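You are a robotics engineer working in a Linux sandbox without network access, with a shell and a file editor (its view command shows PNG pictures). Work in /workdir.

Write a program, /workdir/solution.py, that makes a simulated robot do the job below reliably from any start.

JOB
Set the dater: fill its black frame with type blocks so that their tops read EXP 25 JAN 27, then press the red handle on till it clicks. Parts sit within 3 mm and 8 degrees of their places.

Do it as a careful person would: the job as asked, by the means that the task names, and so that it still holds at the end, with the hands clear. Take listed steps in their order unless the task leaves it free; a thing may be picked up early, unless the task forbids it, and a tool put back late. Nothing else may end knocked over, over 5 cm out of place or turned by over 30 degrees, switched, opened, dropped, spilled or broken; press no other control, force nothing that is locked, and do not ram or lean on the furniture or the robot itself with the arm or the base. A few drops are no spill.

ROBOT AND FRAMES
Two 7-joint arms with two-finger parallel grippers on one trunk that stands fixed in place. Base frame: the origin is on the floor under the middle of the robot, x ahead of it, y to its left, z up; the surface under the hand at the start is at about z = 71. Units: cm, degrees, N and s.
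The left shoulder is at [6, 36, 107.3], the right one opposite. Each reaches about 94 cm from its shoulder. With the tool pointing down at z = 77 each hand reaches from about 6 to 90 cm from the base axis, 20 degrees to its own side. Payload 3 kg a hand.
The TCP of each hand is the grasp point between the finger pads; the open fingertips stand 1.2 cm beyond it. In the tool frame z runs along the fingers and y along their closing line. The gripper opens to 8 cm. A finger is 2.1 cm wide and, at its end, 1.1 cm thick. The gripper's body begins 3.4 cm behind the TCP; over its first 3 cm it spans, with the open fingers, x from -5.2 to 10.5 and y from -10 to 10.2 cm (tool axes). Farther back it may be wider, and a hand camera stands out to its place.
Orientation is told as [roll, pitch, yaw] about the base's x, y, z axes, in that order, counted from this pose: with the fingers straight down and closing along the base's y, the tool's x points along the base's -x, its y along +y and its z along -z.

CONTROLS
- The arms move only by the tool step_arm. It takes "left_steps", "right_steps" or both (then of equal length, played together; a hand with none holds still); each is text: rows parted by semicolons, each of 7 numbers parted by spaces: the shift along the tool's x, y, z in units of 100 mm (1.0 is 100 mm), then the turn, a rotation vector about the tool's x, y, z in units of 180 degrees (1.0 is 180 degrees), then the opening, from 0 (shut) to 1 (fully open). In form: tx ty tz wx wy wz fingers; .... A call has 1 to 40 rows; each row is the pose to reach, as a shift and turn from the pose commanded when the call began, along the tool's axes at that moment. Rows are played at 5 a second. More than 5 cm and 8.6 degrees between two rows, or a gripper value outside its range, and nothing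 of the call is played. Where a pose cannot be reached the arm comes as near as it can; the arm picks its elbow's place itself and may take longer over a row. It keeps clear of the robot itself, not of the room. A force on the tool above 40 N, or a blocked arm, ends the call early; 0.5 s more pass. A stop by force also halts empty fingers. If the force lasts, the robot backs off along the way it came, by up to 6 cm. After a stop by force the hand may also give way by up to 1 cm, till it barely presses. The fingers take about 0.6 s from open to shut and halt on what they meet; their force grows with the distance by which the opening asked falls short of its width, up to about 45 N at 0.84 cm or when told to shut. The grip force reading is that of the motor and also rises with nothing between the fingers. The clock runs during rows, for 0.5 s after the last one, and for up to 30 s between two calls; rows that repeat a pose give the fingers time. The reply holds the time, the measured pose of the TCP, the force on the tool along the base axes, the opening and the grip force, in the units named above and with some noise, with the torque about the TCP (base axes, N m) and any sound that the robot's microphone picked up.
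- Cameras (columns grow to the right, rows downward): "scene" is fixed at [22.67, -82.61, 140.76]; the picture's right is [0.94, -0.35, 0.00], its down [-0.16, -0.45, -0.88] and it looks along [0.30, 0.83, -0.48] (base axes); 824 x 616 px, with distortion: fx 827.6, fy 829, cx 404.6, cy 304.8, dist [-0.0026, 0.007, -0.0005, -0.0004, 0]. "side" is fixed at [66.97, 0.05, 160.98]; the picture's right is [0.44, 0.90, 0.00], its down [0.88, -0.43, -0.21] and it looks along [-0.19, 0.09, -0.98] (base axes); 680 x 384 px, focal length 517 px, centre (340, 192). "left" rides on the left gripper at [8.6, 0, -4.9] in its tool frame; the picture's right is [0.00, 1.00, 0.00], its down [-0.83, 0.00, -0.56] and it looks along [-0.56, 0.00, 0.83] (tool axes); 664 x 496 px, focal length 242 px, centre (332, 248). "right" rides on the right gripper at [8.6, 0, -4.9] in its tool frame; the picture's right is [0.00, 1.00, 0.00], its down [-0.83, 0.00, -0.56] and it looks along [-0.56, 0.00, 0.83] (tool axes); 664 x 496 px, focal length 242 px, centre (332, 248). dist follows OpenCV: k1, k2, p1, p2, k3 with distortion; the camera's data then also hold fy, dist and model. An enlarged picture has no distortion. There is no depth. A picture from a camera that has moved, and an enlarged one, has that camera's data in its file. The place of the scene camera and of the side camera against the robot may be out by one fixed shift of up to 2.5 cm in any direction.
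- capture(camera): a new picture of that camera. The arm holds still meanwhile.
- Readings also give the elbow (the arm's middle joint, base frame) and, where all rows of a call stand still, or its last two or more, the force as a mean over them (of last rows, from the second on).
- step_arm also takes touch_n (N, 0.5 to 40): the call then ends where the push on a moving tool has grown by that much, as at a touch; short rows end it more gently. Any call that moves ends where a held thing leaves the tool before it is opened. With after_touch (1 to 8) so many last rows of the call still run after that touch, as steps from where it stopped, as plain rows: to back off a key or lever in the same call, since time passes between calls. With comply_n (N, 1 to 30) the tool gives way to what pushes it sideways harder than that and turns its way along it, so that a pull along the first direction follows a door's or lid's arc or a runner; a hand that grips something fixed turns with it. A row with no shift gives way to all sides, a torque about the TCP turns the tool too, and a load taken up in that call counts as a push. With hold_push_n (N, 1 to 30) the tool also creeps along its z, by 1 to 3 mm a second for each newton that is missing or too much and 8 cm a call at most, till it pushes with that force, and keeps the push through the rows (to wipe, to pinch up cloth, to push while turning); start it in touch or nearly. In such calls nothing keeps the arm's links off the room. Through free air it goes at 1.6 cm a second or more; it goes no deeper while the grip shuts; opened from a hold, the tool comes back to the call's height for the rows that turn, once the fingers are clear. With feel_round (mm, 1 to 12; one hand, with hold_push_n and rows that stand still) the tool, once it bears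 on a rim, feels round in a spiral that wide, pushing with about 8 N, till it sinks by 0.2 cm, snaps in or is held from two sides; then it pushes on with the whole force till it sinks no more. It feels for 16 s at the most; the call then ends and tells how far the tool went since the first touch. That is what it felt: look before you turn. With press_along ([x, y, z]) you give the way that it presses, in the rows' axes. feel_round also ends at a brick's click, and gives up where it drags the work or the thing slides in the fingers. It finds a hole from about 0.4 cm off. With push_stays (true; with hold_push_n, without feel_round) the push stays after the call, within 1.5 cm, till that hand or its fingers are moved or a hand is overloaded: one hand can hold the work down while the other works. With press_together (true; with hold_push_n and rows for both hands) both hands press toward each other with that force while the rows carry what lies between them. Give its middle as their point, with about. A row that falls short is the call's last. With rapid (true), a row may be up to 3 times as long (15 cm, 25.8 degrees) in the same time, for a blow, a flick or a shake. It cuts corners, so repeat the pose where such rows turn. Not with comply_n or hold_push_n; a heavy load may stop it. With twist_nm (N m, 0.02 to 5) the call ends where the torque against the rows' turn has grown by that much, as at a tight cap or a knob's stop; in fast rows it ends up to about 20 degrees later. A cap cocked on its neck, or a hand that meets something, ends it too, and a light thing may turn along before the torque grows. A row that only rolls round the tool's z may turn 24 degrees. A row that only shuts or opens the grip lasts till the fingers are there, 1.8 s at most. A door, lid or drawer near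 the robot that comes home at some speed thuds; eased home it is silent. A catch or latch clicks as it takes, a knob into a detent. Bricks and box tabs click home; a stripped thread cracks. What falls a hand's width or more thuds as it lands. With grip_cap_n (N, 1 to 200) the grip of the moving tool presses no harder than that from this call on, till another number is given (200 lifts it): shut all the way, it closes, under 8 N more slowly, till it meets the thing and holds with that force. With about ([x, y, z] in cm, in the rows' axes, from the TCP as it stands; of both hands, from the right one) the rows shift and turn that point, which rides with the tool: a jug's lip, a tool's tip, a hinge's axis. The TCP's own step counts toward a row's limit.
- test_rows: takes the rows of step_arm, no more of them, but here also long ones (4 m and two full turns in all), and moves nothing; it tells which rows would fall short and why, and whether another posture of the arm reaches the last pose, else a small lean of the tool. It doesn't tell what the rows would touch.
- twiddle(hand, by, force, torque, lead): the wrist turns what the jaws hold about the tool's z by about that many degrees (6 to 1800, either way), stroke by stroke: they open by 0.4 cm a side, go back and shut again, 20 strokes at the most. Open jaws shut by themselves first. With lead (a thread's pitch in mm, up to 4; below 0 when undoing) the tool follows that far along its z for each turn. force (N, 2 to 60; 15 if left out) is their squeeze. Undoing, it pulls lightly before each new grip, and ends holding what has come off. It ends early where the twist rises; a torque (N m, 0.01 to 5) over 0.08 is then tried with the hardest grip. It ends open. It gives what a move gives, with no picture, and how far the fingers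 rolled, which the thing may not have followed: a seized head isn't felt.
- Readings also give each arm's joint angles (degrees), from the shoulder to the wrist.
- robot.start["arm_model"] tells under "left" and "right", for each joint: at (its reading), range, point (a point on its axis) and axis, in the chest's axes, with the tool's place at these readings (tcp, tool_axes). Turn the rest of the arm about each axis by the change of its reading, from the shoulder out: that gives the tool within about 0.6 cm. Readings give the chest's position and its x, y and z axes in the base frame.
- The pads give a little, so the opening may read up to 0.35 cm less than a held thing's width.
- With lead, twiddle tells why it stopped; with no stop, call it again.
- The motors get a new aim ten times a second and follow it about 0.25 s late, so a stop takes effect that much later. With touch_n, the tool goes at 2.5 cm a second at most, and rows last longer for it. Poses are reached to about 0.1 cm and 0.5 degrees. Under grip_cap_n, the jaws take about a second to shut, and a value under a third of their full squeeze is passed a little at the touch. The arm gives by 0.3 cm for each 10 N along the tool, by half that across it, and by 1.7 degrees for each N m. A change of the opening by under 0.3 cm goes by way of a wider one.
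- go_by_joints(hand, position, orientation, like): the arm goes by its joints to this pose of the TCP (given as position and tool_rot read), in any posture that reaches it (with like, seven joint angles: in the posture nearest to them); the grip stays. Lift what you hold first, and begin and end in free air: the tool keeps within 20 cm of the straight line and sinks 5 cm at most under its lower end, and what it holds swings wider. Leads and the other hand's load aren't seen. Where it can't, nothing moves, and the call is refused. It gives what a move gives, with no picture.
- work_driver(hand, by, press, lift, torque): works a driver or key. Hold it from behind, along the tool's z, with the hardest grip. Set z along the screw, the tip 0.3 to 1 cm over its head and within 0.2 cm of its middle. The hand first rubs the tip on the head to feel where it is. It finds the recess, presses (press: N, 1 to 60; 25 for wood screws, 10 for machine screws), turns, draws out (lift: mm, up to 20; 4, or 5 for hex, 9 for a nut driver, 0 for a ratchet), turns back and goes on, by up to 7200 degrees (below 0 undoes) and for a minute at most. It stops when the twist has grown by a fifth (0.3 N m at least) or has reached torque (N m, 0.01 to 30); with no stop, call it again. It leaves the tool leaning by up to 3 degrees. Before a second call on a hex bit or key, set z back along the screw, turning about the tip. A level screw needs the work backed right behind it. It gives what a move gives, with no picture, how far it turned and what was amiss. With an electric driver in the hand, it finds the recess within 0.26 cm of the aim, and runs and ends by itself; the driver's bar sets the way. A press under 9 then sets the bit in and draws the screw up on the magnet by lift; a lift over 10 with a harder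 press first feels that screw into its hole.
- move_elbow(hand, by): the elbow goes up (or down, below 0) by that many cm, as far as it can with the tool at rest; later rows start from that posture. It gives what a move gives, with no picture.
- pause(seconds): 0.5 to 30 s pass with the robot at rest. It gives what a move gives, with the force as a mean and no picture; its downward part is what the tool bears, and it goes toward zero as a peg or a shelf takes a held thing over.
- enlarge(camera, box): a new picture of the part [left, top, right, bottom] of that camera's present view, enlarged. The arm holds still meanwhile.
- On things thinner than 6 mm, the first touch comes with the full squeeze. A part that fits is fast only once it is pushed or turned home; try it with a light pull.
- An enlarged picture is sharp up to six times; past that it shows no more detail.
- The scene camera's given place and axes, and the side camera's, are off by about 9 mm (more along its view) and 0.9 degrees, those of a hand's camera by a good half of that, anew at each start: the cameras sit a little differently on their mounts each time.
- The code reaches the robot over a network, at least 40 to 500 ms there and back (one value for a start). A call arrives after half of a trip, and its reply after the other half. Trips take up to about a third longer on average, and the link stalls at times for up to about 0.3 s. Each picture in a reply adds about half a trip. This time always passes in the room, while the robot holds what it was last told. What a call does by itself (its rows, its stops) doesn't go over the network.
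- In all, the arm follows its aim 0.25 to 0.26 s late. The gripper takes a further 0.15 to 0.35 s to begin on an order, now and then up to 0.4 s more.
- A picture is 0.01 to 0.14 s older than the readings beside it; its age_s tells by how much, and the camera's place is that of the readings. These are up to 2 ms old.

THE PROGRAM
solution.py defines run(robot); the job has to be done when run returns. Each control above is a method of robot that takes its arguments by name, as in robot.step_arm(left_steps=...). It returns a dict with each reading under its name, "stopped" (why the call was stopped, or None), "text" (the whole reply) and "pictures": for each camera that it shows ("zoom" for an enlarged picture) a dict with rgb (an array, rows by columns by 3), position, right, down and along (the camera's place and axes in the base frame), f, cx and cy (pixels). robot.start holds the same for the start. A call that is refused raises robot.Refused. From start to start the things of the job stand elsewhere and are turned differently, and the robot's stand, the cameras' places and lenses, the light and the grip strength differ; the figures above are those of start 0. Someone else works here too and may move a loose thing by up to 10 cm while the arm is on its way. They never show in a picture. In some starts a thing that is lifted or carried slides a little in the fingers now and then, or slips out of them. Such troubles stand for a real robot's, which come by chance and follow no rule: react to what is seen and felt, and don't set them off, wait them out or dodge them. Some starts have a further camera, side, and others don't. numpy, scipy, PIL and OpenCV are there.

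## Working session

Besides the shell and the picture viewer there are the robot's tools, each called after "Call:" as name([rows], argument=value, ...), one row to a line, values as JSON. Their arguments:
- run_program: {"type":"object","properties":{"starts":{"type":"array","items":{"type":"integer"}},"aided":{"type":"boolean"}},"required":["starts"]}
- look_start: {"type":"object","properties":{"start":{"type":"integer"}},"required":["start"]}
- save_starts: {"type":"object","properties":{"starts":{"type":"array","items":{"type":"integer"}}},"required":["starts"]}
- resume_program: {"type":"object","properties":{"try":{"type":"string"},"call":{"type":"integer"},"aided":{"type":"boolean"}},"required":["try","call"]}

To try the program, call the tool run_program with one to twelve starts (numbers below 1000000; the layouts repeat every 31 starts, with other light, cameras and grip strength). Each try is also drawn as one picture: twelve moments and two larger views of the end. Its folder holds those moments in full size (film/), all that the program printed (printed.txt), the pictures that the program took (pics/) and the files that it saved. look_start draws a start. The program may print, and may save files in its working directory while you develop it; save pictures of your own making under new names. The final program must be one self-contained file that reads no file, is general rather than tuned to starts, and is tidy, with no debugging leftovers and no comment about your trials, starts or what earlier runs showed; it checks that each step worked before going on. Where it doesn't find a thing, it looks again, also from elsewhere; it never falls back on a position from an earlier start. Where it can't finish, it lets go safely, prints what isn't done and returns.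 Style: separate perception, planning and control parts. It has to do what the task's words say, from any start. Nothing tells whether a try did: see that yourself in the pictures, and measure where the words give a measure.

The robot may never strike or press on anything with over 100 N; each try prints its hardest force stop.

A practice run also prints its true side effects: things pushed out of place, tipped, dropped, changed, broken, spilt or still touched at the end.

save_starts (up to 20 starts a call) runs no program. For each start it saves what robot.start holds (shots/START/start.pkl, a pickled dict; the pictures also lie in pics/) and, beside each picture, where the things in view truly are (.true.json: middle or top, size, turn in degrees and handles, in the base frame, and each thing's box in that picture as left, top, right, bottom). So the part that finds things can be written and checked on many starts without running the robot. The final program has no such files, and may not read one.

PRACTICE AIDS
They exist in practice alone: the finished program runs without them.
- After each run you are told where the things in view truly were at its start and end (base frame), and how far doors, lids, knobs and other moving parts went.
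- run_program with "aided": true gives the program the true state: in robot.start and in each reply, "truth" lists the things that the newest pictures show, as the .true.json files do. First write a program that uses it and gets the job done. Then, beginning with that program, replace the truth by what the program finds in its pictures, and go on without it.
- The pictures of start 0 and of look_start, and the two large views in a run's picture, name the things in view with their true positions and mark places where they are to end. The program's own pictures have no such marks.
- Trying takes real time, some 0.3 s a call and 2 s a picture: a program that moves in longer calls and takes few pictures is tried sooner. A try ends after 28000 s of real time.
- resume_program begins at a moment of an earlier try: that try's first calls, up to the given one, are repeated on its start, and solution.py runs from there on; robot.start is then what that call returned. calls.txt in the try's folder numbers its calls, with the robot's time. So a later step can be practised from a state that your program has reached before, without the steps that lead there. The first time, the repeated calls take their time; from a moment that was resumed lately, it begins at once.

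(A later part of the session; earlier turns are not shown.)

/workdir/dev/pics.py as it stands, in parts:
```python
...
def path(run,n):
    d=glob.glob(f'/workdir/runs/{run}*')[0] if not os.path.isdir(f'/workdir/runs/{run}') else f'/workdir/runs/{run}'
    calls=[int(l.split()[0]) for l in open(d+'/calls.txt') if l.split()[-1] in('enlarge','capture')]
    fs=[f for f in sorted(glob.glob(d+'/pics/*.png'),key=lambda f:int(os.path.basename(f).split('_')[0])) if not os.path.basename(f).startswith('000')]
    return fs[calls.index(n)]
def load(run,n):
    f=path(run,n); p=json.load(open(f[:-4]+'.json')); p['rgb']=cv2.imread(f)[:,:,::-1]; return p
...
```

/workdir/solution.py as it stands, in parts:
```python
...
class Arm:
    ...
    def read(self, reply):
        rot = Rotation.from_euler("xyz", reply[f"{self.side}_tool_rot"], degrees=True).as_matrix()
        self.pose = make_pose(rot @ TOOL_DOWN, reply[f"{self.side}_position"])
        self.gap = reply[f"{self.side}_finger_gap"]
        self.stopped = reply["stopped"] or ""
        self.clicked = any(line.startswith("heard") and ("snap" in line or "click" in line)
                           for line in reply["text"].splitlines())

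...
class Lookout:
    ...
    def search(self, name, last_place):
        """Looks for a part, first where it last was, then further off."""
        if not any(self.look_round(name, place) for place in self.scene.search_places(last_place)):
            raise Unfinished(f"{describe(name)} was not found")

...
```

Call:
run_program(starts=[397,403,416,429,442,455,468,481,494,507,520,533], aided=false)

```text
start 397: the program ran to its end; ended at 523 s after 418 calls; force stops 0; side effects: none; picture: runs/044_start397/film.png
truly, at the start (base frame, cm): exp type block middle [56.6, -7.3, 72.6], turned -128.0 degrees; two type block middle [77.8, -2.0, 72.5], turned 75.0 degrees; five type block middle [62.6, -26.8, 72.5], turned 51.0 degrees; jan type block middle [82.7, -8.0, 72.5], turned 107.0 degrees; two type block middle [64.1, -1.4, 72.5], turned -45.0 degrees; seven type block middle [83.2, 3.2, 72.5], turned 42.0 degrees; dater handle middle [71.9, -11.4, 73.8], turned -134.0 degrees; three type block middle [54.6, -22.5, 72.9], turned -135.0 degrees; kitchen scale tare button middle [68.5, -35.3, 72.9], slid to -0.0 (shut 0.0, open 0.2); dater frame middle [73.2, 3.9, 72.8], turned -135.0 degrees; jun type block middle [62.4, -14.6, 72.9], turned -135.0 degrees; one type block middle [56.6, -12.0, 72.9], turned -135.0 degrees; kitchen scale middle [78.5, -37.5, 71.9], turned -135.0 degrees
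truly, at the end (base frame, cm): exp type block middle [77.0, 7.6, 73.1], turned -135.0 degrees; two type block middle [75.2, 5.8, 73.1], turned -135.0 degrees; five type block middle [74.0, 4.5, 73.1], turned -135.0 degrees; jan type block middle [72.1, 2.8, 73.1], turned -134.0 degrees; two type block middle [70.4, 1.0, 73.1], turned -135.0 degrees; seven type block middle [69.1, -0.3, 73.1], turned -135.0 degrees; dater handle middle [73.3, 3.9, 76.3], turned -135.0 degrees; dater frame middle [73.3, 3.9, 72.8], turned -135.0 degrees; jun type block middle [62.4, -14.6, 72.9], turned -135.0 degrees; marker cap middle [89.2, -9.9, 72.0], turned 134.0 degrees; black marker pen middle [85.6, -13.2, 71.9], turned 135.0 degrees; one type block middle [56.6, -12.0, 72.9], turned -135.0 degrees; three type block middle [54.6, -22.5, 72.9], turned -135.0 degrees; order card middle [87.3, -25.8, 71.0], turned -47.0 degrees; kitchen scale tare button middle [68.5, -35.3, 72.9], slid to -0.0 (shut 0.0, open 0.2)
truly, parts that move: kitchen scale tare button slides from 0 (shut) to 2 (open) mm: -0 at the start, -0 to -0 on the way, -0 at the end; top cabinet drawer slides from 0 (shut) to 455 (open) mm: 0 at the start, 0 to 0 on the way, 0 at the end; right front corner flap turns from 0 (shut) to 90 (open) degrees: 0 at the start, 0 to 0 on the way, 0 at the end; right front corner flap turns from 0 (shut) to 90 (open) degrees: 0 at the start, 0 to 0 on the way, 0 at the end; right front corner flap turns from 0 (shut) to 90 (open) degrees: 0 at the start, 0 to 0 on the way, 0 at the end
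The dater reads EXP 25 JAN 27 and its handle is on.

start 403: the program ran to its end; ended at 302 s after 238 calls; force stops 0; side effects: none; picture: runs/044_start403/film.png
truly, at the start (base frame, cm): exp type block middle [54.8, -1.1, 72.9], turned -135.0 degrees; two type block middle [62.5, -5.2, 72.5], turned -114.0 degrees; five type block middle [57.2, 15.5, 72.5], turned -51.0 degrees; jan type block middle [74.8, 5.1, 72.5], turned -69.0 degrees; two type block middle [61.7, -11.3, 72.5], turned -4.0 degrees; seven type block middle [79.4, 10.1, 72.5], turned -134.0 degrees; dater handle middle [74.9, 15.0, 73.8], turned -151.0 degrees; dater frame middle [69.7, 21.6, 72.8], turned -135.0 degrees; kitchen scale tare button middle [65.0, -17.6, 72.9], slid to -0.0 (shut 0.0, open 0.2); kitchen scale middle [75.0, -19.8, 71.9], turned -135.0 degrees; three type block middle [51.1, -4.8, 72.9], turned -135.0 degrees; jun type block middle [58.9, 3.0, 72.9], turned -135.0 degrees; one type block middle [53.0, 5.7, 72.9], turned -135.0 degrees; order card middle [83.8, -8.1, 71.0], turned -47.0 degrees; black marker pen middle [82.0, 4.5, 71.9], turned 135.0 degrees; card offcut middle [91.2, -17.7, 71.0], turned -115.0 degrees
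truly, at the end (base frame, cm): exp type block middle [73.3, 25.2, 73.1], turned -135.0 degrees; two type block middle [71.5, 23.4, 73.1], turned -135.0 degrees; five type block middle [70.3, 22.2, 73.1], turned -135.0 degrees; jan type block middle [68.5, 20.4, 73.1], turned -135.0 degrees; two type block middle [66.7, 18.6, 73.1], turned -135.0 degrees; seven type block middle [65.5, 17.4, 73.1], turned -135.0 degrees; dater handle middle [69.6, 21.5, 76.3], turned -135.0 degrees; dater frame middle [69.6, 21.5, 72.8], turned -135.0 degrees; jun type block middle [58.9, 3.0, 72.9], turned -135.0 degrees; marker cap middle [85.6, 7.8, 72.0], turned 134.0 degrees; black marker pen middle [82.0, 4.5, 71.9], turned 135.0 degrees; one type block middle [53.0, 5.7, 72.9], turned -135.0 degrees; three type block middle [51.1, -4.8, 72.9], turned -135.0 degrees; order card middle [83.8, -8.1, 71.0], turned -47.0 degrees; kitchen scale tare button middle [65.0, -17.6, 72.9], slid to -0.0 (shut 0.0, open 0.2)
truly, parts that move: kitchen scale tare button slides from 0 (shut) to 2 (open) mm: -0 at the start, -0 to -0 on the way, -0 at the end; top cabinet drawer slides from 0 (shut) to 455 (open) mm: 0 at the start, 0 to 0 on the way, 0 at the end; right front corner flap tab turns from 0 (shut) to 60 (open) degrees: 0 at the start, 0 to 0 on the way, 0 at the end
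The dater reads EXP 25 JAN 27 and its handle is on.

start 416: the program ran to its end; ended at 313 s after 252 calls; force stops 0; side effects: none; picture: runs/044_start416/film.png
truly, at the start (base frame, cm): exp type block middle [65.7, -11.1, 72.5], turned 116.0 degrees; two type block middle [62.4, -18.1, 72.5], turned 23.0 degrees; five type block middle [63.3, 1.3, 72.5], turned -102.0 degrees; jan type block middle [55.4, -19.9, 72.5], turned 110.0 degrees; two type block middle [71.2, -6.4, 72.5], turned 64.0 degrees; seven type block middle [66.0, -2.0, 72.5], turned -143.0 degrees; dater handle middle [77.6, 4.4, 73.8], turned -160.0 degrees; three type block middle [47.5, -15.4, 72.9], turned -135.0 degrees; kitchen scale tare button middle [61.5, -28.2, 72.9], slid to -0.0 (shut 0.0, open 0.2); jun type block middle [55.4, -7.6, 72.9], turned -135.0 degrees; one type block middle [49.5, -4.9, 72.9], turned -135.0 degrees; dater frame middle [66.1, 11.0, 72.8], turned -135.0 degrees; kitchen scale middle [71.4, -30.4, 71.9], turned -135.0 degrees; order card middle [80.3, -18.7, 71.0], turned -47.0 degrees; black marker pen middle [78.5, -6.1, 71.9], turned 135.0 degrees
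truly, at the end (base frame, cm): exp type block middle [69.9, 14.7, 73.1], turned -135.0 degrees; two type block middle [63.3, 8.1, 73.1], turned -135.0 degrees; five type block middle [66.8, 11.6, 73.1], turned -135.0 degrees; jan type block middle [65.0, 9.9, 73.1], turned -135.0 degrees; two type block middle [68.1, 12.9, 73.1], turned -135.0 degrees; seven type block middle [62.0, 6.9, 73.1], turned -135.0 degrees; dater handle middle [66.1, 11.0, 76.3], turned -135.0 degrees; dater frame middle [66.1, 11.0, 72.8], turned -135.0 degrees; jun type block middle [55.4, -7.6, 72.9], turned -135.0 degrees; marker cap middle [82.1, -2.8, 72.0], turned 134.0 degrees; black marker pen middle [78.5, -6.1, 71.9], turned 135.0 degrees; one type block middle [49.5, -4.9, 72.9], turned -135.0 degrees; three type block middle [47.5, -15.4, 72.9], turned -135.0 degrees; order card middle [80.3, -18.7, 71.0], turned -47.0 degrees; kitchen scale tare button middle [61.5, -28.2, 72.9], slid to -0.0 (shut 0.0, open 0.2)
truly, parts that move: kitchen scale tare button slides from 0 (shut) to 2 (open) mm: -0 at the start, -0 to -0 on the way, -0 at the end; right front corner flap tab turns from 0 (shut) to 60 (open) degrees: 0 at the start, 0 to 0 on the way, 0 at the end; right front corner flap turns from 0 (shut) to 90 (open) degrees: 0 at the start, 0 to 0 on the way, 0 at the end; top cabinet drawer slides from 0 (shut) to 455 (open) mm: 0 at the start, 0 to 0 on the way, 0 at the end
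The dater reads EXP 25 JAN 27 and its handle is on.

start 429: the program ran to its end; ended at 997 s after 652 calls; force stops 0; side effects: none; picture: runs/044_start429/film.png
truly, at the start (base frame, cm): exp type block middle [73.0, -20.5, 72.5], turned -51.0 degrees; two type block middle [60.6, -0.3, 72.1], turned -148.0 degrees; five type block middle [67.7, -5.6, 72.5], turned -39.0 degrees; jan type block middle [50.6, -11.9, 72.5], turned 95.0 degrees; two type block middle [76.6, -13.9, 72.5], turned -28.0 degrees; seven type block middle [69.5, -25.1, 72.5], turned 70.0 degrees; dater handle middle [84.2, 2.2, 73.8], turned 66.0 degrees; three type block middle [54.6, -22.5, 72.9], turned -135.0 degrees; jun type block middle [62.4, -14.6, 72.9], turned -135.0 degrees; kitchen scale tare button middle [68.5, -35.3, 72.9], slid to -0.0 (shut 0.0, open 0.2); one type block middle [56.6, -12.0, 72.9], turned -135.0 degrees; kitchen scale middle [78.5, -37.5, 71.9], turned -135.0 degrees; black marker pen middle [85.6, -13.2, 71.9], turned 135.0 degrees; order card middle [87.3, -25.8, 71.0], turned -47.0 degrees; dater frame middle [73.2, 3.9, 72.8], turned -135.0 degrees; marker cap middle [89.2, -9.9, 72.0], turned 134.0 degrees
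truly, at the end (base frame, cm): exp type block middle [76.9, 7.6, 73.1], turned -134.0 degrees; two type block middle [70.3, 1.1, 73.1], turned -135.0 degrees; five type block middle [73.8, 4.6, 73.1], turned -135.0 degrees; jan type block middle [72.1, 2.8, 73.1], turned -135.0 degrees; two type block middle [75.1, 5.9, 73.1], turned -135.0 degrees; seven type block middle [69.0, -0.2, 73.1], turned -135.0 degrees; dater handle middle [73.2, 3.9, 76.3], turned 45.0 degrees; dater frame middle [73.2, 3.9, 72.8], turned -135.0 degrees; jun type block middle [62.4, -14.6, 72.9], turned -135.0 degrees; marker cap middle [89.2, -9.9, 72.0], turned 134.0 degrees; black marker pen middle [85.6, -13.2, 71.9], turned 135.0 degrees; one type block middle [56.6, -12.0, 72.9], turned -135.0 degrees; three type block middle [54.6, -22.5, 72.9], turned -135.0 degrees; order card middle [87.3, -25.8, 71.0], turned -47.0 degrees; kitchen scale tare button middle [68.5, -35.3, 72.9], slid to -0.0 (shut 0.0, open 0.2)
truly, parts that move: kitchen scale tare button slides from 0 (shut) to 2 (open) mm: -0 at the start, -0 to -0 on the way, -0 at the end; top cabinet drawer slides from 0 (shut) to 455 (open) mm: 0 at the start, 0 to 0 on the way, 0 at the end; right front corner flap turns from 0 (shut) to 90 (open) degrees: 0 at the start, 0 to 0 on the way, 0 at the end; right front corner flap turns from 0 (shut) to 90 (open) degrees: 0 at the start, 0 to 0 on the way, 0 at the end; right front corner flap turns from 0 (shut) to 90 (open) degrees: 0 at the start, 0 to 0 on the way, 0 at the end
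Looking for the 7 block again: the part slipped out of the fingers.
Looking for the EXP block again: the part slipped out of the fingers.
The dater reads EXP 25 JAN 27 and its handle is on.

start 442: the program ran to its end; ended at 815 s after 518 calls; force stops 0; side effects: none; picture: runs/044_start442/film.png
truly, at the start (base frame, cm): exp type block middle [74.0, 6.3, 72.5], turned 146.0 degrees; two type block middle [84.4, 14.1, 72.5], turned 6.0 degrees; five type block middle [47.1, 5.2, 72.5], turned 47.0 degrees; jan type block middle [54.9, -8.3, 72.5], turned -69.0 degrees; two type block middle [72.8, 0.2, 72.5], turned -130.0 degrees; seven type block middle [66.4, 3.3, 72.5], turned -130.0 degrees; dater handle middle [81.7, 22.2, 73.8], turned -129.0 degrees; three type block middle [51.1, -4.8, 72.9], turned -135.0 degrees; kitchen scale tare button middle [65.0, -17.6, 72.9], slid to -0.0 (shut 0.0, open 0.2); jun type block middle [58.9, 3.0, 72.9], turned -135.0 degrees; one type block middle [53.0, 5.7, 72.9], turned -135.0 degrees; kitchen scale middle [75.0, -19.8, 71.9], turned -135.0 degrees; dater frame middle [69.7, 21.6, 72.8], turned -135.0 degrees; order card middle [83.8, -8.1, 71.0], turned -47.0 degrees; black marker pen middle [82.0, 4.5, 71.9], turned 135.0 degrees; marker cap middle [85.6, 7.8, 72.0], turned 134.0 degrees
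truly, at the end (base frame, cm): exp type block middle [73.3, 25.3, 73.1], turned -135.0 degrees; two type block middle [71.6, 23.5, 73.1], turned -135.0 degrees; five type block middle [70.3, 22.2, 73.1], turned -134.0 degrees; jan type block middle [68.6, 20.4, 73.1], turned -135.0 degrees; two type block middle [66.8, 18.6, 73.1], turned -135.0 degrees; seven type block middle [65.6, 17.4, 73.1], turned -134.0 degrees; dater handle middle [69.7, 21.6, 76.3], turned -135.0 degrees; dater frame middle [69.7, 21.6, 72.8], turned -135.0 degrees; jun type block middle [58.9, 3.0, 72.9], turned -135.0 degrees; marker cap middle [85.6, 7.8, 72.0], turned 134.0 degrees; black marker pen middle [82.0, 4.5, 71.9], turned 134.0 degrees; one type block middle [53.0, 5.7, 72.9], turned -135.0 degrees; three type block middle [51.1, -4.8, 72.9], turned -135.0 degrees; order card middle [83.8, -8.1, 71.0], turned -47.0 degrees; kitchen scale tare button middle [65.0, -17.6, 72.9], slid to -0.0 (shut 0.0, open 0.2)
truly, parts that move: kitchen scale tare button slides from 0 (shut) to 2 (open) mm: -0 at the start, -0 to -0 on the way, -0 at the end; top cabinet drawer slides from 0 (shut) to 455 (open) mm: 0 at the start, 0 to 0 on the way, 0 at the end; right front corner flap turns from 0 (shut) to 90 (open) degrees: 0 at the start, 0 to 0 on the way, 0 at the end; right front corner flap tab turns from 0 (shut) to 60 (open) degrees: 0 at the start, 0 to 0 on the way, 0 at the end
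Looking for the 5 block again: the part slipped out of the fingers.
Looking for the 5 block again: the part slipped out of the fingers.
The dater reads EXP 25 JAN 27 and its handle is on.

start 455: the program ran to its end; ended at 1886 s after 1212 calls; force stops 0; side effects: date seven1 on the floor; picture: runs/044_start455/film.png
truly, at the start (base frame, cm): exp type block middle [82.8, 14.1, 72.5], turned 64.0 degrees; two type block middle [80.0, 23.0, 72.5], turned -100.0 degrees; five type block middle [75.8, 17.5, 72.5], turned -72.0 degrees; jan type block middle [59.5, -2.0, 72.5], turned 76.0 degrees; two type block middle [50.3, 3.0, 72.9], turned -135.0 degrees; seven type block middle [50.8, 8.4, 72.5], turned 41.0 degrees; dater handle middle [71.8, 2.2, 73.8], turned -140.0 degrees; three type block middle [54.6, -1.3, 72.9], turned -135.0 degrees; kitchen scale tare button middle [68.5, -14.1, 72.9], slid to -0.0 (shut 0.0, open 0.2); one type block middle [56.6, 9.2, 72.9], turned -135.0 degrees; dater frame middle [73.2, 25.1, 72.8], turned -135.0 degrees; jun type block middle [62.4, 6.6, 72.9], turned -135.0 degrees; kitchen scale middle [78.5, -16.2, 71.9], turned -135.0 degrees
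truly, at the end (base frame, cm): exp type block middle [76.8, 28.7, 73.1], turned -135.0 degrees; two type block middle [75.0, 27.1, 73.1], turned -135.0 degrees; five type block middle [73.8, 25.7, 73.1], turned -135.0 degrees; jan type block middle [72.0, 24.0, 73.1], turned -135.0 degrees; two type block middle [70.2, 22.2, 73.1], turned -135.0 degrees; seven type block middle [37.2, -55.2, 0.7], turned 39.0 degrees; dater handle middle [71.8, 2.2, 73.8], turned -140.0 degrees; dater frame middle [73.1, 25.1, 72.8], turned -135.0 degrees; jun type block middle [62.4, 6.6, 72.9], turned -135.0 degrees; one type block middle [56.6, 9.2, 72.9], turned -135.0 degrees; marker cap middle [89.2, 11.3, 72.0], turned 134.0 degrees; black marker pen middle [85.6, 8.0, 71.9], turned 135.0 degrees; three type block middle [54.6, -1.3, 72.9], turned -135.0 degrees; order card middle [87.3, -4.6, 71.0], turned -47.0 degrees; kitchen scale tare button middle [68.5, -14.1, 72.9], slid to -0.0 (shut 0.0, open 0.2)
truly, parts that move: kitchen scale tare button slides from 0 (shut) to 2 (open) mm: -0 at the start, -0 to -0 on the way, -0 at the end; top cabinet drawer slides from 0 (shut) to 455 (open) mm: 0 at the start, 0 to 0 on the way, 0 at the end; right front corner flap tab turns from 0 (shut) to 60 (open) degrees: 0 at the start, 0 to 0 on the way, 0 at the end; right front corner flap turns from 0 (shut) to 90 (open) degrees: 0 at the start, 0 to 0 on the way, 0 at the end; right front corner flap turns from 0 (shut) to 90 (open) degrees: 0 at the start, 0 to 0 on the way, 0 at the end; right front corner flap turns from 0 (shut) to 90 (open) degrees: 0 at the start, 0 to 0 on the way, 0 at the end; front wall turns from 0 (shut) to 90 (open) degrees: 0 at the start, 0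 to 0 on the way, 0 at the end
Looking for the 7 block again: the part slipped out of the fingers.
Looking for the EXP block again: the part slipped out of the fingers.
A step with the JAN block did not work: the fingers did not close squarely on the part.
Stopped: the 7 block was not found. Not done: setting the 7 block, pressing the handle on.

start 468: the program ran to its end; ended at 304 s after 247 calls; force stops 0; side effects: none; picture: runs/044_start468/film.png
truly, at the start (base frame, cm): exp type block middle [56.2, -11.9, 72.5], turned -29.0 degrees; two type block middle [45.8, -4.2, 72.5], turned -61.0 degrees; five type block middle [77.1, -0.8, 72.5], turned 16.0 degrees; jan type block middle [63.6, -11.6, 72.5], turned -157.0 degrees; two type block middle [67.0, -8.1, 72.5], turned -2.0 degrees; seven type block middle [64.1, -3.7, 72.5], turned 113.0 degrees; dater handle middle [74.2, 7.3, 73.8], turned 65.0 degrees; one type block middle [53.0, -1.4, 72.9], turned -135.0 degrees; three type block middle [51.1, -11.9, 72.9], turned -135.0 degrees; kitchen scale tare button middle [65.0, -24.7, 72.9], slid to -0.0 (shut 0.0, open 0.2); dater frame middle [69.6, 14.5, 72.8], turned -135.0 degrees; jun type block middle [58.9, -4.0, 72.9], turned -135.0 degrees; kitchen scale middle [75.0, -26.9, 71.9], turned -135.0 degrees
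truly, at the end (base frame, cm): exp type block middle [73.4, 18.1, 73.1], turned -135.0 degrees; two type block middle [66.8, 11.6, 73.1], turned -135.0 degrees; five type block middle [70.4, 15.1, 73.1], turned -135.0 degrees; jan type block middle [68.6, 13.4, 73.1], turned -135.0 degrees; two type block middle [71.6, 16.4, 73.1], turned -135.0 degrees; seven type block middle [65.5, 10.3, 73.1], turned -135.0 degrees; dater handle middle [69.7, 14.5, 76.3], turned 45.0 degrees; dater frame middle [69.7, 14.5, 72.8], turned -135.0 degrees; jun type block middle [58.9, -4.0, 72.9], turned -135.0 degrees; marker cap middle [85.6, 0.7, 72.0], turned 134.0 degrees; black marker pen middle [82.0, -2.6, 71.9], turned 135.0 degrees; one type block middle [53.0, -1.4, 72.9], turned -135.0 degrees; three type block middle [51.1, -11.9, 72.9], turned -135.0 degrees; order card middle [83.8, -15.2, 71.0], turned -47.0 degrees; kitchen scale tare button middle [65.0, -24.7, 72.9], slid to -0.0 (shut 0.0, open 0.2)
truly, parts that move: kitchen scale tare button slides from 0 (shut) to 2 (open) mm: -0 at the start, -0 to -0 on the way, -0 at the end; right front corner flap tab turns from 0 (shut) to 60 (open) degrees: 0 at the start, 0 to 0 on the way, 0 at the end; right front corner flap turns from 0 (shut) to 90 (open) degrees: 0 at the start, 0 to 0 on the way, 0 at the end; top cabinet drawer slides from 0 (shut) to 455 (open) mm: 0 at the start, 0 to 0 on the way, 0 at the end
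The dater reads EXP 25 JAN 27 and its handle is on.

start 481: the program ran to its end; ended at 426 s after 323 calls; force stops 0; side effects: none; picture: runs/044_start481/film.png
truly, at the start (base frame, cm): exp type block middle [58.7, -4.2, 72.5], turned -38.0 degrees; two type block middle [68.5, 11.9, 72.5], turned 99.0 degrees; five type block middle [61.7, 26.8, 72.5], turned -131.0 degrees; jan type block middle [66.8, 5.6, 72.5], turned -50.0 degrees; two type block middle [39.6, 6.7, 72.5], turned 33.0 degrees; seven type block middle [54.4, -8.0, 72.5], turned -3.0 degrees; dater handle middle [77.3, 25.2, 73.8], turned -127.0 degrees; three type block middle [47.5, -1.3, 72.9], turned -135.0 degrees; jun type block middle [55.4, 6.6, 72.9], turned -135.0 degrees; kitchen scale tare button middle [61.5, -14.1, 72.9], slid to -0.0 (shut 0.0, open 0.2); one type block middle [49.5, 9.2, 72.9], turned -135.0 degrees; kitchen scale middle [71.4, -16.2, 71.9], turned -135.0 degrees; dater frame middle [66.1, 25.1, 72.8], turned -135.0 degrees; black marker pen middle [78.5, 8.0, 71.9], turned 135.0 degrees; order card middle [80.3, -4.6, 71.0], turned -47.0 degrees; marker cap middle [82.1, 11.3, 72.0], turned 134.0 degrees
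truly, at the end (base frame, cm): exp type block middle [69.8, 28.7, 73.1], turned -135.0 degrees; two type block middle [68.0, 27.0, 73.1], turned -135.0 degrees; five type block middle [66.7, 25.7, 73.1], turned -135.0 degrees; jan type block middle [65.0, 23.9, 73.1], turned -135.0 degrees; two type block middle [63.2, 22.2, 73.1], turned -135.0 degrees; dater handle middle [66.1, 25.1, 76.3], turned -135.0 degrees; dater frame middle [66.1, 25.1, 72.8], turned -135.0 degrees; jun type block middle [55.4, 6.6, 72.9], turned -135.0 degrees; marker cap middle [82.1, 11.3, 72.0], turned 134.0 degrees; black marker pen middle [78.5, 8.0, 71.9], turned 135.0 degrees; one type block middle [49.5, 9.2, 72.9], turned -135.0 degrees; three type block middle [47.5, -1.3, 72.9], turned -135.0 degrees; order card middle [80.3, -4.6, 71.0], turned -47.0 degrees; kitchen scale tare button middle [61.5, -14.1, 72.9], slid to -0.0 (shut 0.0, open 0.2)
truly, parts that move: kitchen scale tare button slides from 0 (shut) to 2 (open) mm: -0 at the start, -0 to -0 on the way, -0 at the end; right front corner flap tab turns from 0 (shut) to 60 (open) degrees: 0 at the start, 0 to 0 on the way, 0 at the end; top cabinet drawer slides from 0 (shut) to 455 (open) mm: 0 at the start, 0 to 0 on the way, 0 at the end; right front corner flap turns from 0 (shut) to 90 (open) degrees: 0 at the start, 0 to 0 on the way, 0 at the end; right front corner flap turns from 0 (shut) to 90 (open) degrees: 0 at the start, 0 to 0 on the way, 0 at the end; right front corner flap turns from 0 (shut) to 90 (open) degrees: 0 at the start, 0 to 0 on the way, 0 at the end
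A step with the EXP block did not work: the fingers did not close squarely on the part.
The dater reads EXP 25 JAN 27 and its handle is on.

start 494: the program ran to its end; ended at 365 s after 276 calls; force stops 0; side effects: none; picture: runs/044_start494/film.png
truly, at the start (base frame, cm): exp type block middle [67.7, -3.9, 72.5], turned 94.0 degrees; two type block middle [58.5, 16.6, 72.5], turned 30.0 degrees; five type block middle [56.2, 12.7, 72.5], turned -10.0 degrees; jan type block middle [61.5, 8.2, 72.5], turned -124.0 degrees; two type block middle [56.6, -6.6, 72.5], turned -81.0 degrees; seven type block middle [66.4, 6.5, 72.5], turned -173.0 degrees; dater handle middle [76.9, 14.4, 73.8], turned 72.0 degrees; three type block middle [47.5, -8.3, 72.9], turned -135.0 degrees; jun type block middle [55.4, -0.5, 72.9], turned -135.0 degrees; kitchen scale tare button middle [61.5, -21.1, 72.9], slid to -0.0 (shut 0.0, open 0.2); one type block middle [49.5, 2.1, 72.9], turned -135.0 degrees; dater frame middle [66.1, 18.0, 72.8], turned -135.0 degrees; kitchen scale middle [71.4, -23.3, 71.9], turned -135.0 degrees; black marker pen middle [78.5, 1.0, 71.9], turned 135.0 degrees; order card middle [80.3, -11.7, 71.0], turned -47.0 degrees; marker cap middle [82.1, 4.3, 72.0], turned 134.0 degrees
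truly, at the end (base frame, cm): exp type block middle [69.9, 21.7, 73.1], turned -135.0 degrees; two type block middle [68.0, 19.9, 73.1], turned -135.0 degrees; five type block middle [66.8, 18.6, 73.1], turned -135.0 degrees; jan type block middle [65.0, 16.9, 73.1], turned -135.0 degrees; two type block middle [63.2, 15.1, 73.1], turned -135.0 degrees; seven type block middle [62.0, 13.8, 73.1], turned -135.0 degrees; dater handle middle [66.2, 18.0, 76.3], turned 45.0 degrees; dater frame middle [66.2, 18.0, 72.8], turned -135.0 degrees; jun type block middle [55.4, -0.5, 72.9], turned -135.0 degrees; marker cap middle [82.1, 4.3, 72.0], turned 134.0 degrees; black marker pen middle [78.5, 1.0, 71.9], turned 135.0 degrees; one type block middle [49.5, 2.1, 72.9], turned -135.0 degrees; three type block middle [47.5, -8.3, 72.9], turned -135.0 degrees; order card middle [80.3, -11.7, 71.0], turned -47.0 degrees; kitchen scale tare button middle [61.5, -21.1, 72.9], slid to -0.0 (shut 0.0, open 0.2)
truly, parts that move: kitchen scale tare button slides from 0 (shut) to 2 (open) mm: -0 at the start, -0 to -0 on the way, -0 at the end; top cabinet drawer slides from 0 (shut) to 455 (open) mm: 0 at the start, 0 to 0 on the way, 0 at the end; right front corner flap tab turns from 0 (shut) to 60 (open) degrees: 0 at the start, 0 to 0 on the way, 0 at the end; right front corner flap turns from 0 (shut) to 90 (open) degrees: 0 at the start, 0 to 0 on the way, 0 at the end; right front corner flap turns from 0 (shut) to 90 (open) degrees: 0 at the start, 0 to 0 on the way, 0 at the end; right front corner flap turns from 0 (shut) to 90 (open) degrees: 0 at the start, 0 to 0 on the way, 0 at the end
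The dater reads EXP 25 JAN 27 and its handle is on.

start 507: the program ran to its end; ended at 681 s after 422 calls; force stops 0; side effects: none; picture: runs/044_start507/film.png
truly, at the start (base frame, cm): exp type block middle [72.7, -11.5, 72.5], turned 112.0 degrees; two type block middle [70.4, -4.9, 72.5], turned 110.0 degrees; five type block middle [75.9, -15.6, 72.5], turned -164.0 degrees; jan type block middle [62.4, -22.5, 72.5], turned -100.0 degrees; two type block middle [61.9, 0.2, 72.5], turned 8.0 degrees; seven type block middle [66.7, -27.3, 72.5], turned 128.0 degrees; dater handle middle [81.9, -3.8, 73.8], turned 63.0 degrees; three type block middle [54.6, -22.5, 72.9], turned -135.0 degrees; one type block middle [56.6, -12.0, 72.9], turned -135.0 degrees; jun type block middle [62.4, -14.6, 72.9], turned -135.0 degrees; kitchen scale tare button middle [68.5, -35.3, 72.9], slid to -0.0 (shut 0.0, open 0.2); kitchen scale middle [78.5, -37.5, 71.9], turned -135.0 degrees; dater frame middle [73.2, 3.9, 72.8], turned -135.0 degrees; black marker pen middle [85.6, -13.2, 71.9], turned 135.0 degrees; order card middle [87.3, -25.8, 71.0], turned -47.0 degrees
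truly, at the end (base frame, cm): exp type block middle [76.9, 7.6, 73.1], turned -135.0 degrees; two type block middle [75.2, 5.8, 73.1], turned -135.0 degrees; five type block middle [73.9, 4.5, 73.1], turned -135.0 degrees; jan type block middle [72.1, 2.7, 73.1], turned -135.0 degrees; two type block middle [70.3, 1.0, 73.1], turned -135.0 degrees; seven type block middle [69.0, -0.3, 73.1], turned -135.0 degrees; dater handle middle [73.2, 3.9, 76.3], turned 45.0 degrees; dater frame middle [73.2, 3.9, 72.8], turned -135.0 degrees; jun type block middle [62.4, -14.6, 72.9], turned -135.0 degrees; marker cap middle [89.2, -9.9, 72.0], turned 134.0 degrees; black marker pen middle [85.6, -13.2, 71.9], turned 135.0 degrees; one type block middle [56.6, -12.0, 72.9], turned -135.0 degrees; three type block middle [54.6, -22.5, 72.9], turned -135.0 degrees; order card middle [87.3, -25.8, 71.0], turned -47.0 degrees; kitchen scale tare button middle [68.5, -35.3, 72.9], slid to -0.0 (shut 0.0, open 0.2)
truly, parts that move: kitchen scale tare button slides from 0 (shut) to 2 (open) mm: -0 at the start, -0 to -0 on the way, -0 at the end; top cabinet drawer slides from 0 (shut) to 455 (open) mm: 0 at the start, 0 to 0 on the way, 0 at the end; right front corner flap tab turns from 0 (shut) to 60 (open) degrees: 0 at the start, 0 to 0 on the way, 0 at the end; right front corner flap turns from 0 (shut) to 90 (open) degrees: 0 at the start, 0 to 0 on the way, 0 at the end
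The dater reads EXP 25 JAN 27 and its handle is on.

start 520: the program ran to its end; ended at 424 s after 292 calls; force stops 0; side effects: none; picture: runs/044_start520/film.png
truly, at the start (base frame, cm): exp type block middle [73.2, 4.1, 72.5], turned -3.0 degrees; two type block middle [79.8, 13.8, 72.5], turned -41.0 degrees; five type block middle [63.3, -4.0, 72.5], turned 41.0 degrees; jan type block middle [91.3, 19.8, 72.5], turned -71.0 degrees; two type block middle [76.4, 8.5, 72.5], turned -127.0 degrees; seven type block middle [56.4, 15.4, 72.5], turned 105.0 degrees; dater handle middle [78.7, 19.5, 73.8], turned -129.0 degrees; three type block middle [54.6, -1.3, 72.9], turned -135.0 degrees; kitchen scale tare button middle [68.5, -14.1, 72.9], slid to -0.0 (shut 0.0, open 0.2); jun type block middle [62.4, 6.6, 72.9], turned -135.0 degrees; one type block middle [56.6, 9.2, 72.9], turned -135.0 degrees; dater frame middle [73.2, 25.1, 72.8], turned -135.0 degrees; kitchen scale middle [78.5, -16.2, 71.9], turned -135.0 degrees
truly, at the end (base frame, cm): exp type block middle [76.9, 28.8, 73.1], turned -135.0 degrees; two type block middle [75.2, 27.0, 73.1], turned -134.0 degrees; five type block middle [73.9, 25.8, 73.1], turned -135.0 degrees; jan type block middle [72.1, 24.0, 73.1], turned -135.0 degrees; two type block middle [70.3, 22.2, 73.1], turned -135.0 degrees; seven type block middle [69.1, 21.0, 73.1], turned -135.0 degrees; dater handle middle [73.2, 25.1, 76.3], turned -135.0 degrees; dater frame middle [73.2, 25.1, 72.8], turned -135.0 degrees; jun type block middle [62.4, 6.6, 72.9], turned -135.0 degrees; marker cap middle [89.2, 11.3, 72.0], turned 134.0 degrees; black marker pen middle [85.6, 8.0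, 71.9], turned 135.0 degrees; one type block middle [56.6, 9.2, 72.9], turned -135.0 degrees; three type block middle [54.6, -1.3, 72.9], turned -135.0 degrees; order card middle [87.3, -4.6, 71.0], turned -47.0 degrees; kitchen scale tare button middle [68.5, -14.1, 72.9], slid to -0.0 (shut 0.0, open 0.2)
truly, parts that move: kitchen scale tare button slides from 0 (shut) to 2 (open) mm: -0 at the start, -0 to -0 on the way, -0 at the end; top cabinet drawer slides from 0 (shut) to 455 (open) mm: 0 at the start, 0 to 0 on the way, 0 at the end; right front corner flap tab turns from 0 (shut) to 60 (open) degrees: 0 at the start, 0 to 0 on the way, 0 at the end; right front corner flap turns from 0 (shut) to 90 (open) degrees: 0 at the start, 0 to 0 on the way, 0 at the end; right side wall turns from 0 (shut) to 90 (open) degrees: 0 at the start, 0 to 0 on the way, 0 at the end
The dater reads EXP 25 JAN 27 and its handle is on.

start 533: the program ran to its end; ended at 321 s after 241 calls; force stops 0; side effects: none; picture: runs/044_start533/film.png
truly, at the start (base frame, cm): exp type block middle [59.5, -4.8, 72.5], turned 61.0 degrees; two type block middle [71.6, 11.3, 72.5], turned 32.0 degrees; five type block middle [64.9, 5.3, 72.5], turned -78.0 degrees; jan type block middle [51.0, -10.8, 72.5], turned 139.0 degrees; two type block middle [52.6, 18.1, 72.5], turned -9.0 degrees; seven type block middle [59.2, 9.8, 72.5], turned -65.0 degrees; dater handle middle [74.9, 22.8, 73.8], turned -138.0 degrees; kitchen scale tare button middle [57.9, -17.6, 72.9], slid to -0.0 (shut 0.0, open 0.2); three type block middle [44.0, -4.8, 72.9], turned -135.0 degrees; dater frame middle [62.6, 21.6, 72.8], turned -135.0 degrees; kitchen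 scale middle [67.9, -19.8, 71.9], turned -135.0 degrees; jun type block middle [51.8, 3.1, 72.9], turned -135.0 degrees; one type block middle [46.0, 5.7, 72.9], turned -135.0 degrees; order card middle [76.7, -8.1, 71.0], turned -47.0 degrees; black marker pen middle [74.9, 4.5, 71.9], turned 135.0 degrees
truly, at the end (base frame, cm): exp type block middle [66.2, 25.2, 73.1], turned -135.0 degrees; two type block middle [59.7, 18.6, 73.1], turned -135.0 degrees; five type block middle [63.2, 22.2, 73.1], turned -135.0 degrees; jan type block middle [61.5, 20.4, 73.1], turned -135.0 degrees; two type block middle [64.5, 23.4, 73.1], turned -135.0 degrees; seven type block middle [58.4, 17.4, 73.1], turned -136.0 degrees; dater handle middle [62.6, 21.6, 76.3], turned -135.0 degrees; dater frame middle [62.6, 21.6, 72.8], turned -135.0 degrees; jun type block middle [51.8, 3.1, 72.9], turned -135.0 degrees; marker cap middle [78.6, 7.8, 72.0], turned 134.0 degrees; black marker pen middle [74.9, 4.5, 71.9], turned 135.0 degrees; one type block middle [46.0, 5.7, 72.9], turned -135.0 degrees; three type block middle [44.0, -4.8, 72.9], turned -135.0 degrees; order card middle [76.7, -8.1, 71.0], turned -47.0 degrees; kitchen scale tare button middle [57.9, -17.6, 72.9], slid to -0.0 (shut 0.0, open 0.2)
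truly, parts that move: kitchen scale tare button slides from 0 (shut) to 2 (open) mm: -0 at the start, -0 to -0 on the way, -0 at the end; top cabinet drawer slides from 0 (shut) to 455 (open) mm: 0 at the start, 0 to 0 on the way, 0 at the end; right front corner flap tab turns from 0 (shut) to 60 (open) degrees: 0 at the start, 0 to 0 on the way, 0 at the end; right front corner flap turns from 0 (shut) to 90 (open) degrees: 0 at the start, 0 to 0 on the way, 0 at the end; right front corner flap turns from 0 (shut) to 90 (open) degrees: 0 at the start, 0 to 0 on the way, 0 at the end; right front corner flap turns from 0 (shut) to 90 (open) degrees: 0 at the start, 0 to 0 on the way, 0 at the end
The dater reads EXP 25 JAN 27 and its handle is on.
```

View /workdir/runs/044_start455/film.png

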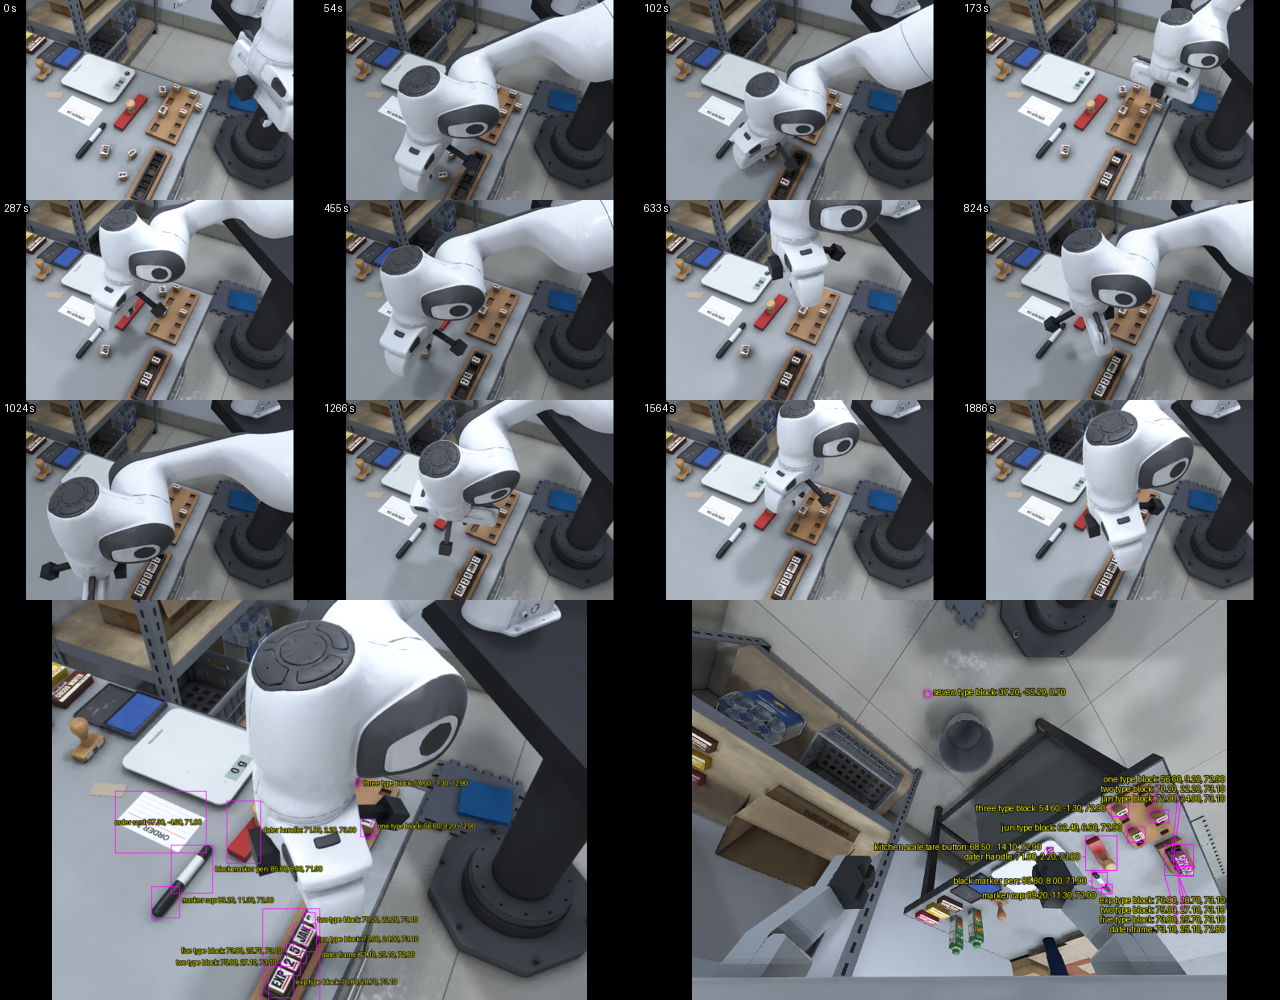

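```bash
cd /workdir; cat dev/pics.py; ls runs/044_start481/pics | grep png | tail -12 | tr '\n' ' '; echo; python3 - <<'E'
import json,glob
t={int(l.split()[0]):l.split()[1] for l in open('runs/044_start455/calls.txt') if l[0].isdigit()}
for f in sorted(glob.glob('runs/044_start455/pics/*.json'),key=lambda f:int(f.split('/')[-1].split('_')[0])):
    n=int(f.split('/')[-1].split('_')[0])
    if 50<n<260:
        d=json.load(open(f)); d=d.get('camera',d) if isinstance(d.get('camera'),dict) else d
        print(n,t.get(n),f.split('_')[-1][:-5],[round(v,1) for v in d['position']],[round(v,2) for v in d['along']],round(d['f']))
E
```

```text
import sys,json,glob,os; import numpy as np, cv2
def path(run,n):
    d=glob.glob(f'/workdir/runs/{run}*')[0] if not os.path.isdir(f'/workdir/runs/{run}') else f'/workdir/runs/{run}'
    calls=[int(l.split()[0]) for l in open(d+'/calls.txt') if l.split()[-1] in('enlarge','capture')]
    fs=[f for f in sorted(glob.glob(d+'/pics/*.png'),key=lambda f:int(os.path.basename(f).split('_')[0])) if not os.path.basename(f).startswith('000')]
    return fs[calls.index(n)]
def load(run,n):
    f=path(run,n); p=json.load(open(f[:-4]+'.json')); p['rgb']=cv2.imread(f)[:,:,::-1]; return p
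def mount(S,run,side='left'):
    import re
    l=[l for l in open(f'/workdir/runs/{run}/log.txt') if 'calibrated '+side in l][0]
    v=np.array(' '.join(re.findall(r'\[(.*?)\]',l)[:2]).split(),float); m=S.Mount(); m.error=S.small_pose(v); return m
if __name__=='__main__':
    ims=[]; run=None
    for a in sys.argv[1:]:
        if 'start' in a: run=a; continue
        im=cv2.resize(cv2.imread(path(run,int(a))),(400,300),interpolation=cv2.INTER_AREA); cv2.putText(im,run[4:]+' #'+a,(4,16),0,.5,(0,255,255),1); ims.append(im)
    w=min(4,len(ims)); ims+=[ims[0]*0]*(-len(ims)%w)
    cv2.imwrite('/workdir/dev/t1.png',np.vstack([np.hstack(ims[i:i+w]) for i in range(0,len(ims),w)]))
295_zoom.png 300_zoom.png 304_zoom.png 307_zoom.png 319_zoom.png 329_zoom.png 333_zoom.png 337_zoom.png 340_zoom.png 343_zoom.png 355_zoom.png 362_zoom.png 
51 66.6 zoom [74.3, 28.5, 86.8] [0.4, -0.4, -0.83] 834
54 71.4 zoom [81.3, 31.3, 83.7] [-0.09, -0.55, -0.83] 716
68 87.9 zoom [81.1, 32.9, 83.1] [-0.4, -0.4, -0.83] 1019
77 97.7 zoom [81.0, 33.0, 79.7] [-0.39, -0.4, -0.83] 1026
80 106.1 zoom [81.0, 33.1, 83.7] [-0.39, -0.4, -0.83] 695
85 112.9 zoom [82.5, 21.3, 86.7] [-0.49, -0.28, -0.83] 830
89 118.3 zoom [73.1, 25.2, 83.8] [0.18, -0.53, -0.83] 709
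102 132.3 zoom [79.5, 31.4, 82.7] [-0.4, -0.4, -0.83] 976
108 145.6 zoom [79.5, 31.5, 79.7] [-0.39, -0.4, -0.83] 978
111 149.0 zoom [79.6, 31.5, 83.7] [-0.39, -0.4, -0.83] 671
116 154.6 zoom [57.9, 4.9, 87.0] [-0.54, -0.15, -0.83] 824
119 159.8 zoom [56.5, 8.9, 83.8] [-0.39, -0.41, -0.82] 706
132 175.8 zoom [76.4, 28.1, 82.7] [-0.4, -0.4, -0.83] 1006
138 189.9 zoom [76.3, 28.0, 79.6] [-0.4, -0.4, -0.82] 1000
142 192.7 zoom [76.3, 28.0, 83.6] [-0.4, -0.4, -0.82] 668
147 203.5 zoom [57.6, 12.3, 86.6] [-0.48, -0.28, -0.83] 830
153 210.7 zoom [44.5, 2.8, 83.7] [0.43, 0.37, -0.83] 708
166 231.7 zoom [50.1, 25.4, 89.4] [0.4, -0.4, -0.82] 486
170 241.7 zoom [74.7, 18.7, 89.4] [-0.54, -0.15, -0.83] 486
175 246.1 zoom [50.1, 4.6, 89.4] [0.4, 0.39, -0.83] 489
179 253.5 zoom [63.2, 0.8, 89.7] [-0.05, 0.79, -0.62] 486
184 259.2 zoom [64.7, 30.5, 88.0] [-0.19, -0.73, -0.66] 485
188 267.7 zoom [68.0, 14.7, 89.3] [-0.28, -0.49, -0.83] 486
191 271.1 zoom [46.3, 5.9, 89.3] [0.55, -0.15, -0.82] 486
194 275.9 zoom [53.2, -10.7, 89.4] [0.28, 0.48, -0.83] 487
200 286.8 zoom [74.8, -1.8, 89.3] [-0.54, 0.14, -0.83] 487
203 291.3 zoom [67.7, -13.3, 87.1] [-0.35, 0.71, -0.61] 486
206 296.9 zoom [61.8, 11.3, 89.3] [-0.54, 0.14, -0.83] 486
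210 301.4 zoom [47.6, 29.7, 89.3] [0.0, -0.57, -0.82] 486
213 306.6 zoom [33.4, 11.2, 89.3] [0.54, 0.14, -0.83] 485
216 314.9 zoom [44.7, -1.6, 87.1] [0.15, 0.77, -0.62] 486
220 321.2 zoom [33.6, 23.0, 88.0] [0.65, -0.38, -0.65] 487
223 323.5 zoom [59.3, 18.8, 89.5] [0.54, -0.15, -0.83] 490
226 328.8 zoom [80.9, 27.7, 89.5] [-0.28, -0.49, -0.83] 487
229 332.2 zoom [86.3, 7.6, 89.4] [-0.49, 0.28, -0.83] 488
235 341.9 zoom [66.1, 2.3, 89.3] [0.28, 0.48, -0.83] 486
238 345.9 zoom [66.4, 30.2, 87.2] [0.35, -0.7, -0.62] 487
241 351.3 zoom [50.2, 38.4, 89.5] [0.4, -0.41, -0.82] 488
245 358.6 zoom [74.8, 31.8, 89.3] [-0.54, -0.14, -0.83] 487
250 367.3 zoom [53.2, 15.2, 89.3] [0.28, 0.48, -0.83] 487
256 378.0 zoom [64.3, 42.3, 89.4] [-0.14, -0.54, -0.83] 489
259 383.5 zoom [71.4, 15.1, 87.1] [-0.52, 0.59, -0.62] 486
```

```bash
cd /workdir && python3 - <<'E'
import glob,re,numpy as np,cv2,os
rows=[]
for f in sorted(glob.glob('runs/*/log.txt')):
    src=open(os.path.dirname(f)+'/solution.py').read()
    if 'x_drop' in src or '_DROP' in src: continue
    L=open(f).read().split('\n'); m=[re.search(r'frame \[([-\d.]+) ([-\d.]+) ([-\d.]+) \| ([-\d.]+)',l) for l in L if 'table' in l and 'frame' in l]
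    if not m or not m[0]: continue
    fx,fy,_,yaw=map(float,m[0].groups()); n=np.array([-np.sin(np.radians(yaw)),np.cos(np.radians(yaw))]); n*=np.sign(n@[1,-0.3])
    for i,l in enumerate(L):
        if '!! Dropped' in l:
            s=re.search(r'search (\S+) near \[(.*?)\]',L[i+1]) 
            if not s: continue
            p=np.array(s[2].split(),float); e=(p[:2]-[fx,fy])@n+5.1
            nxt=next((x for x in L[i+2:] if 'found#' in x or 'not found' in x),'')
            g=next((x for x in L[i+2:] if 'glance' in x and ' seen ' in x),'') if 'found#' in nxt else ''
            q=re.search(r'\[([-\d.]+) ([-\d.]+)',g); d=np.hypot(float(q[1])-p[0],float(q[2])-p[1]) if q else np.nan
            rows.append((e,p[2],d,f[5:-8],s[1]))
print(len(rows))
for lo,hi in((-9,3),(3,5),(5,7),(7,10),(10,15),(15,99)):
    r=[x for x in rows if lo<=x[0]<hi]; print(lo,hi,len(r),'lost',[x[3] for x in r if np.isnan(x[2])])
d=np.array([x[2] for x in rows]); print(np.nanpercentile(d,[25,50,75,90,97]).round(1))
ims=[cv2.resize(cv2.imread(f'runs/044_start481/pics/{n}_zoom.png'),(560,420),interpolation=cv2.INTER_AREA) for n in (333,337,340,362)]
cv2.imwrite('dev/t1.png',np.vstack([np.hstack(ims[:2]),np.hstack(ims[2:])]))
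E
```

```text
32
-9 3 0 lost []
3 5 4 lost []
5 7 2 lost []
7 10 8 lost []
10 15 8 lost []
15 99 10 lost []
[ 0.4  4.   6.6  7.8 12.3]
```

View /workdir/dev/t1.png

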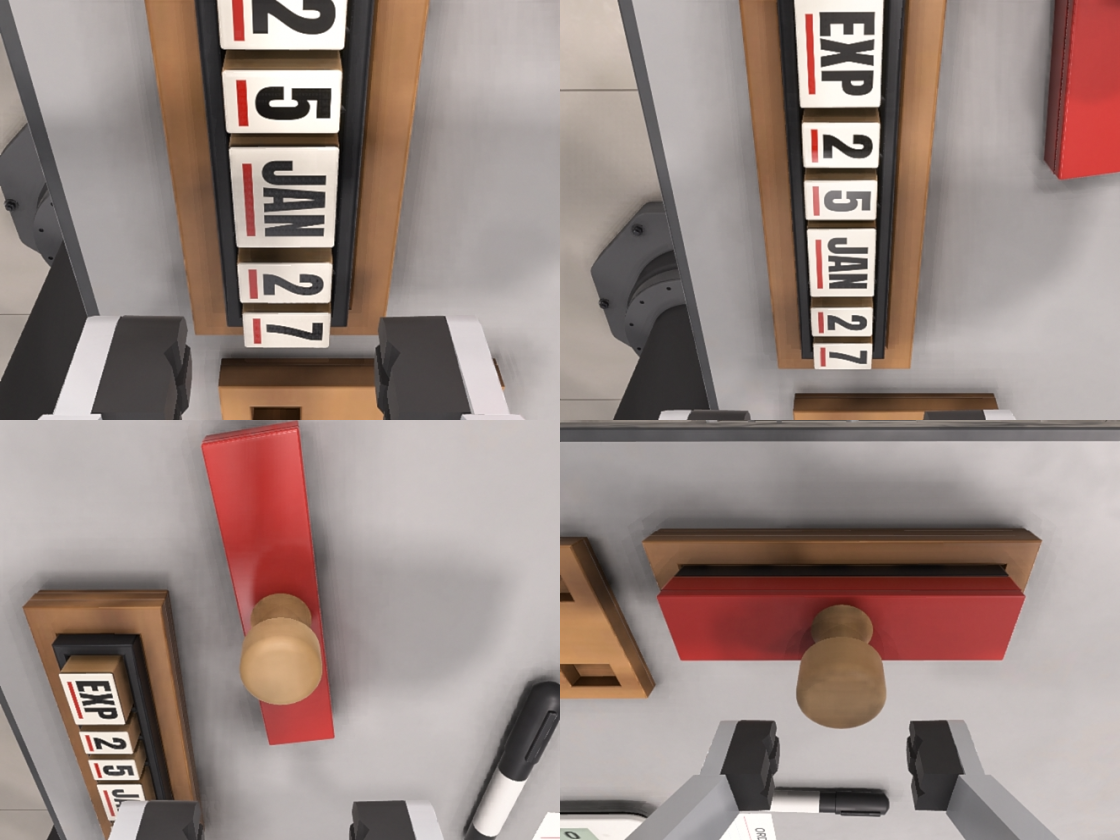

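```bash
cd /workdir && python3 - <<'E'
import cv2,numpy as np
ims=[]
for s in (507,442):
    im=cv2.imread(f'runs/044_start{s}/film.png')[:600].copy(); cv2.putText(im,str(s),(2,60),0,.6,(0,255,255),2); ims.append(im)
cv2.imwrite('dev/t1.png',np.vstack(ims))
E
md5sum solution.py runs/044_start533/solution.py
```

```text
5aa1dbd5cbfd5d5e60a858b394be3946  solution.py
5aa1dbd5cbfd5d5e60a858b394be3946  runs/044_start533/solution.py
```

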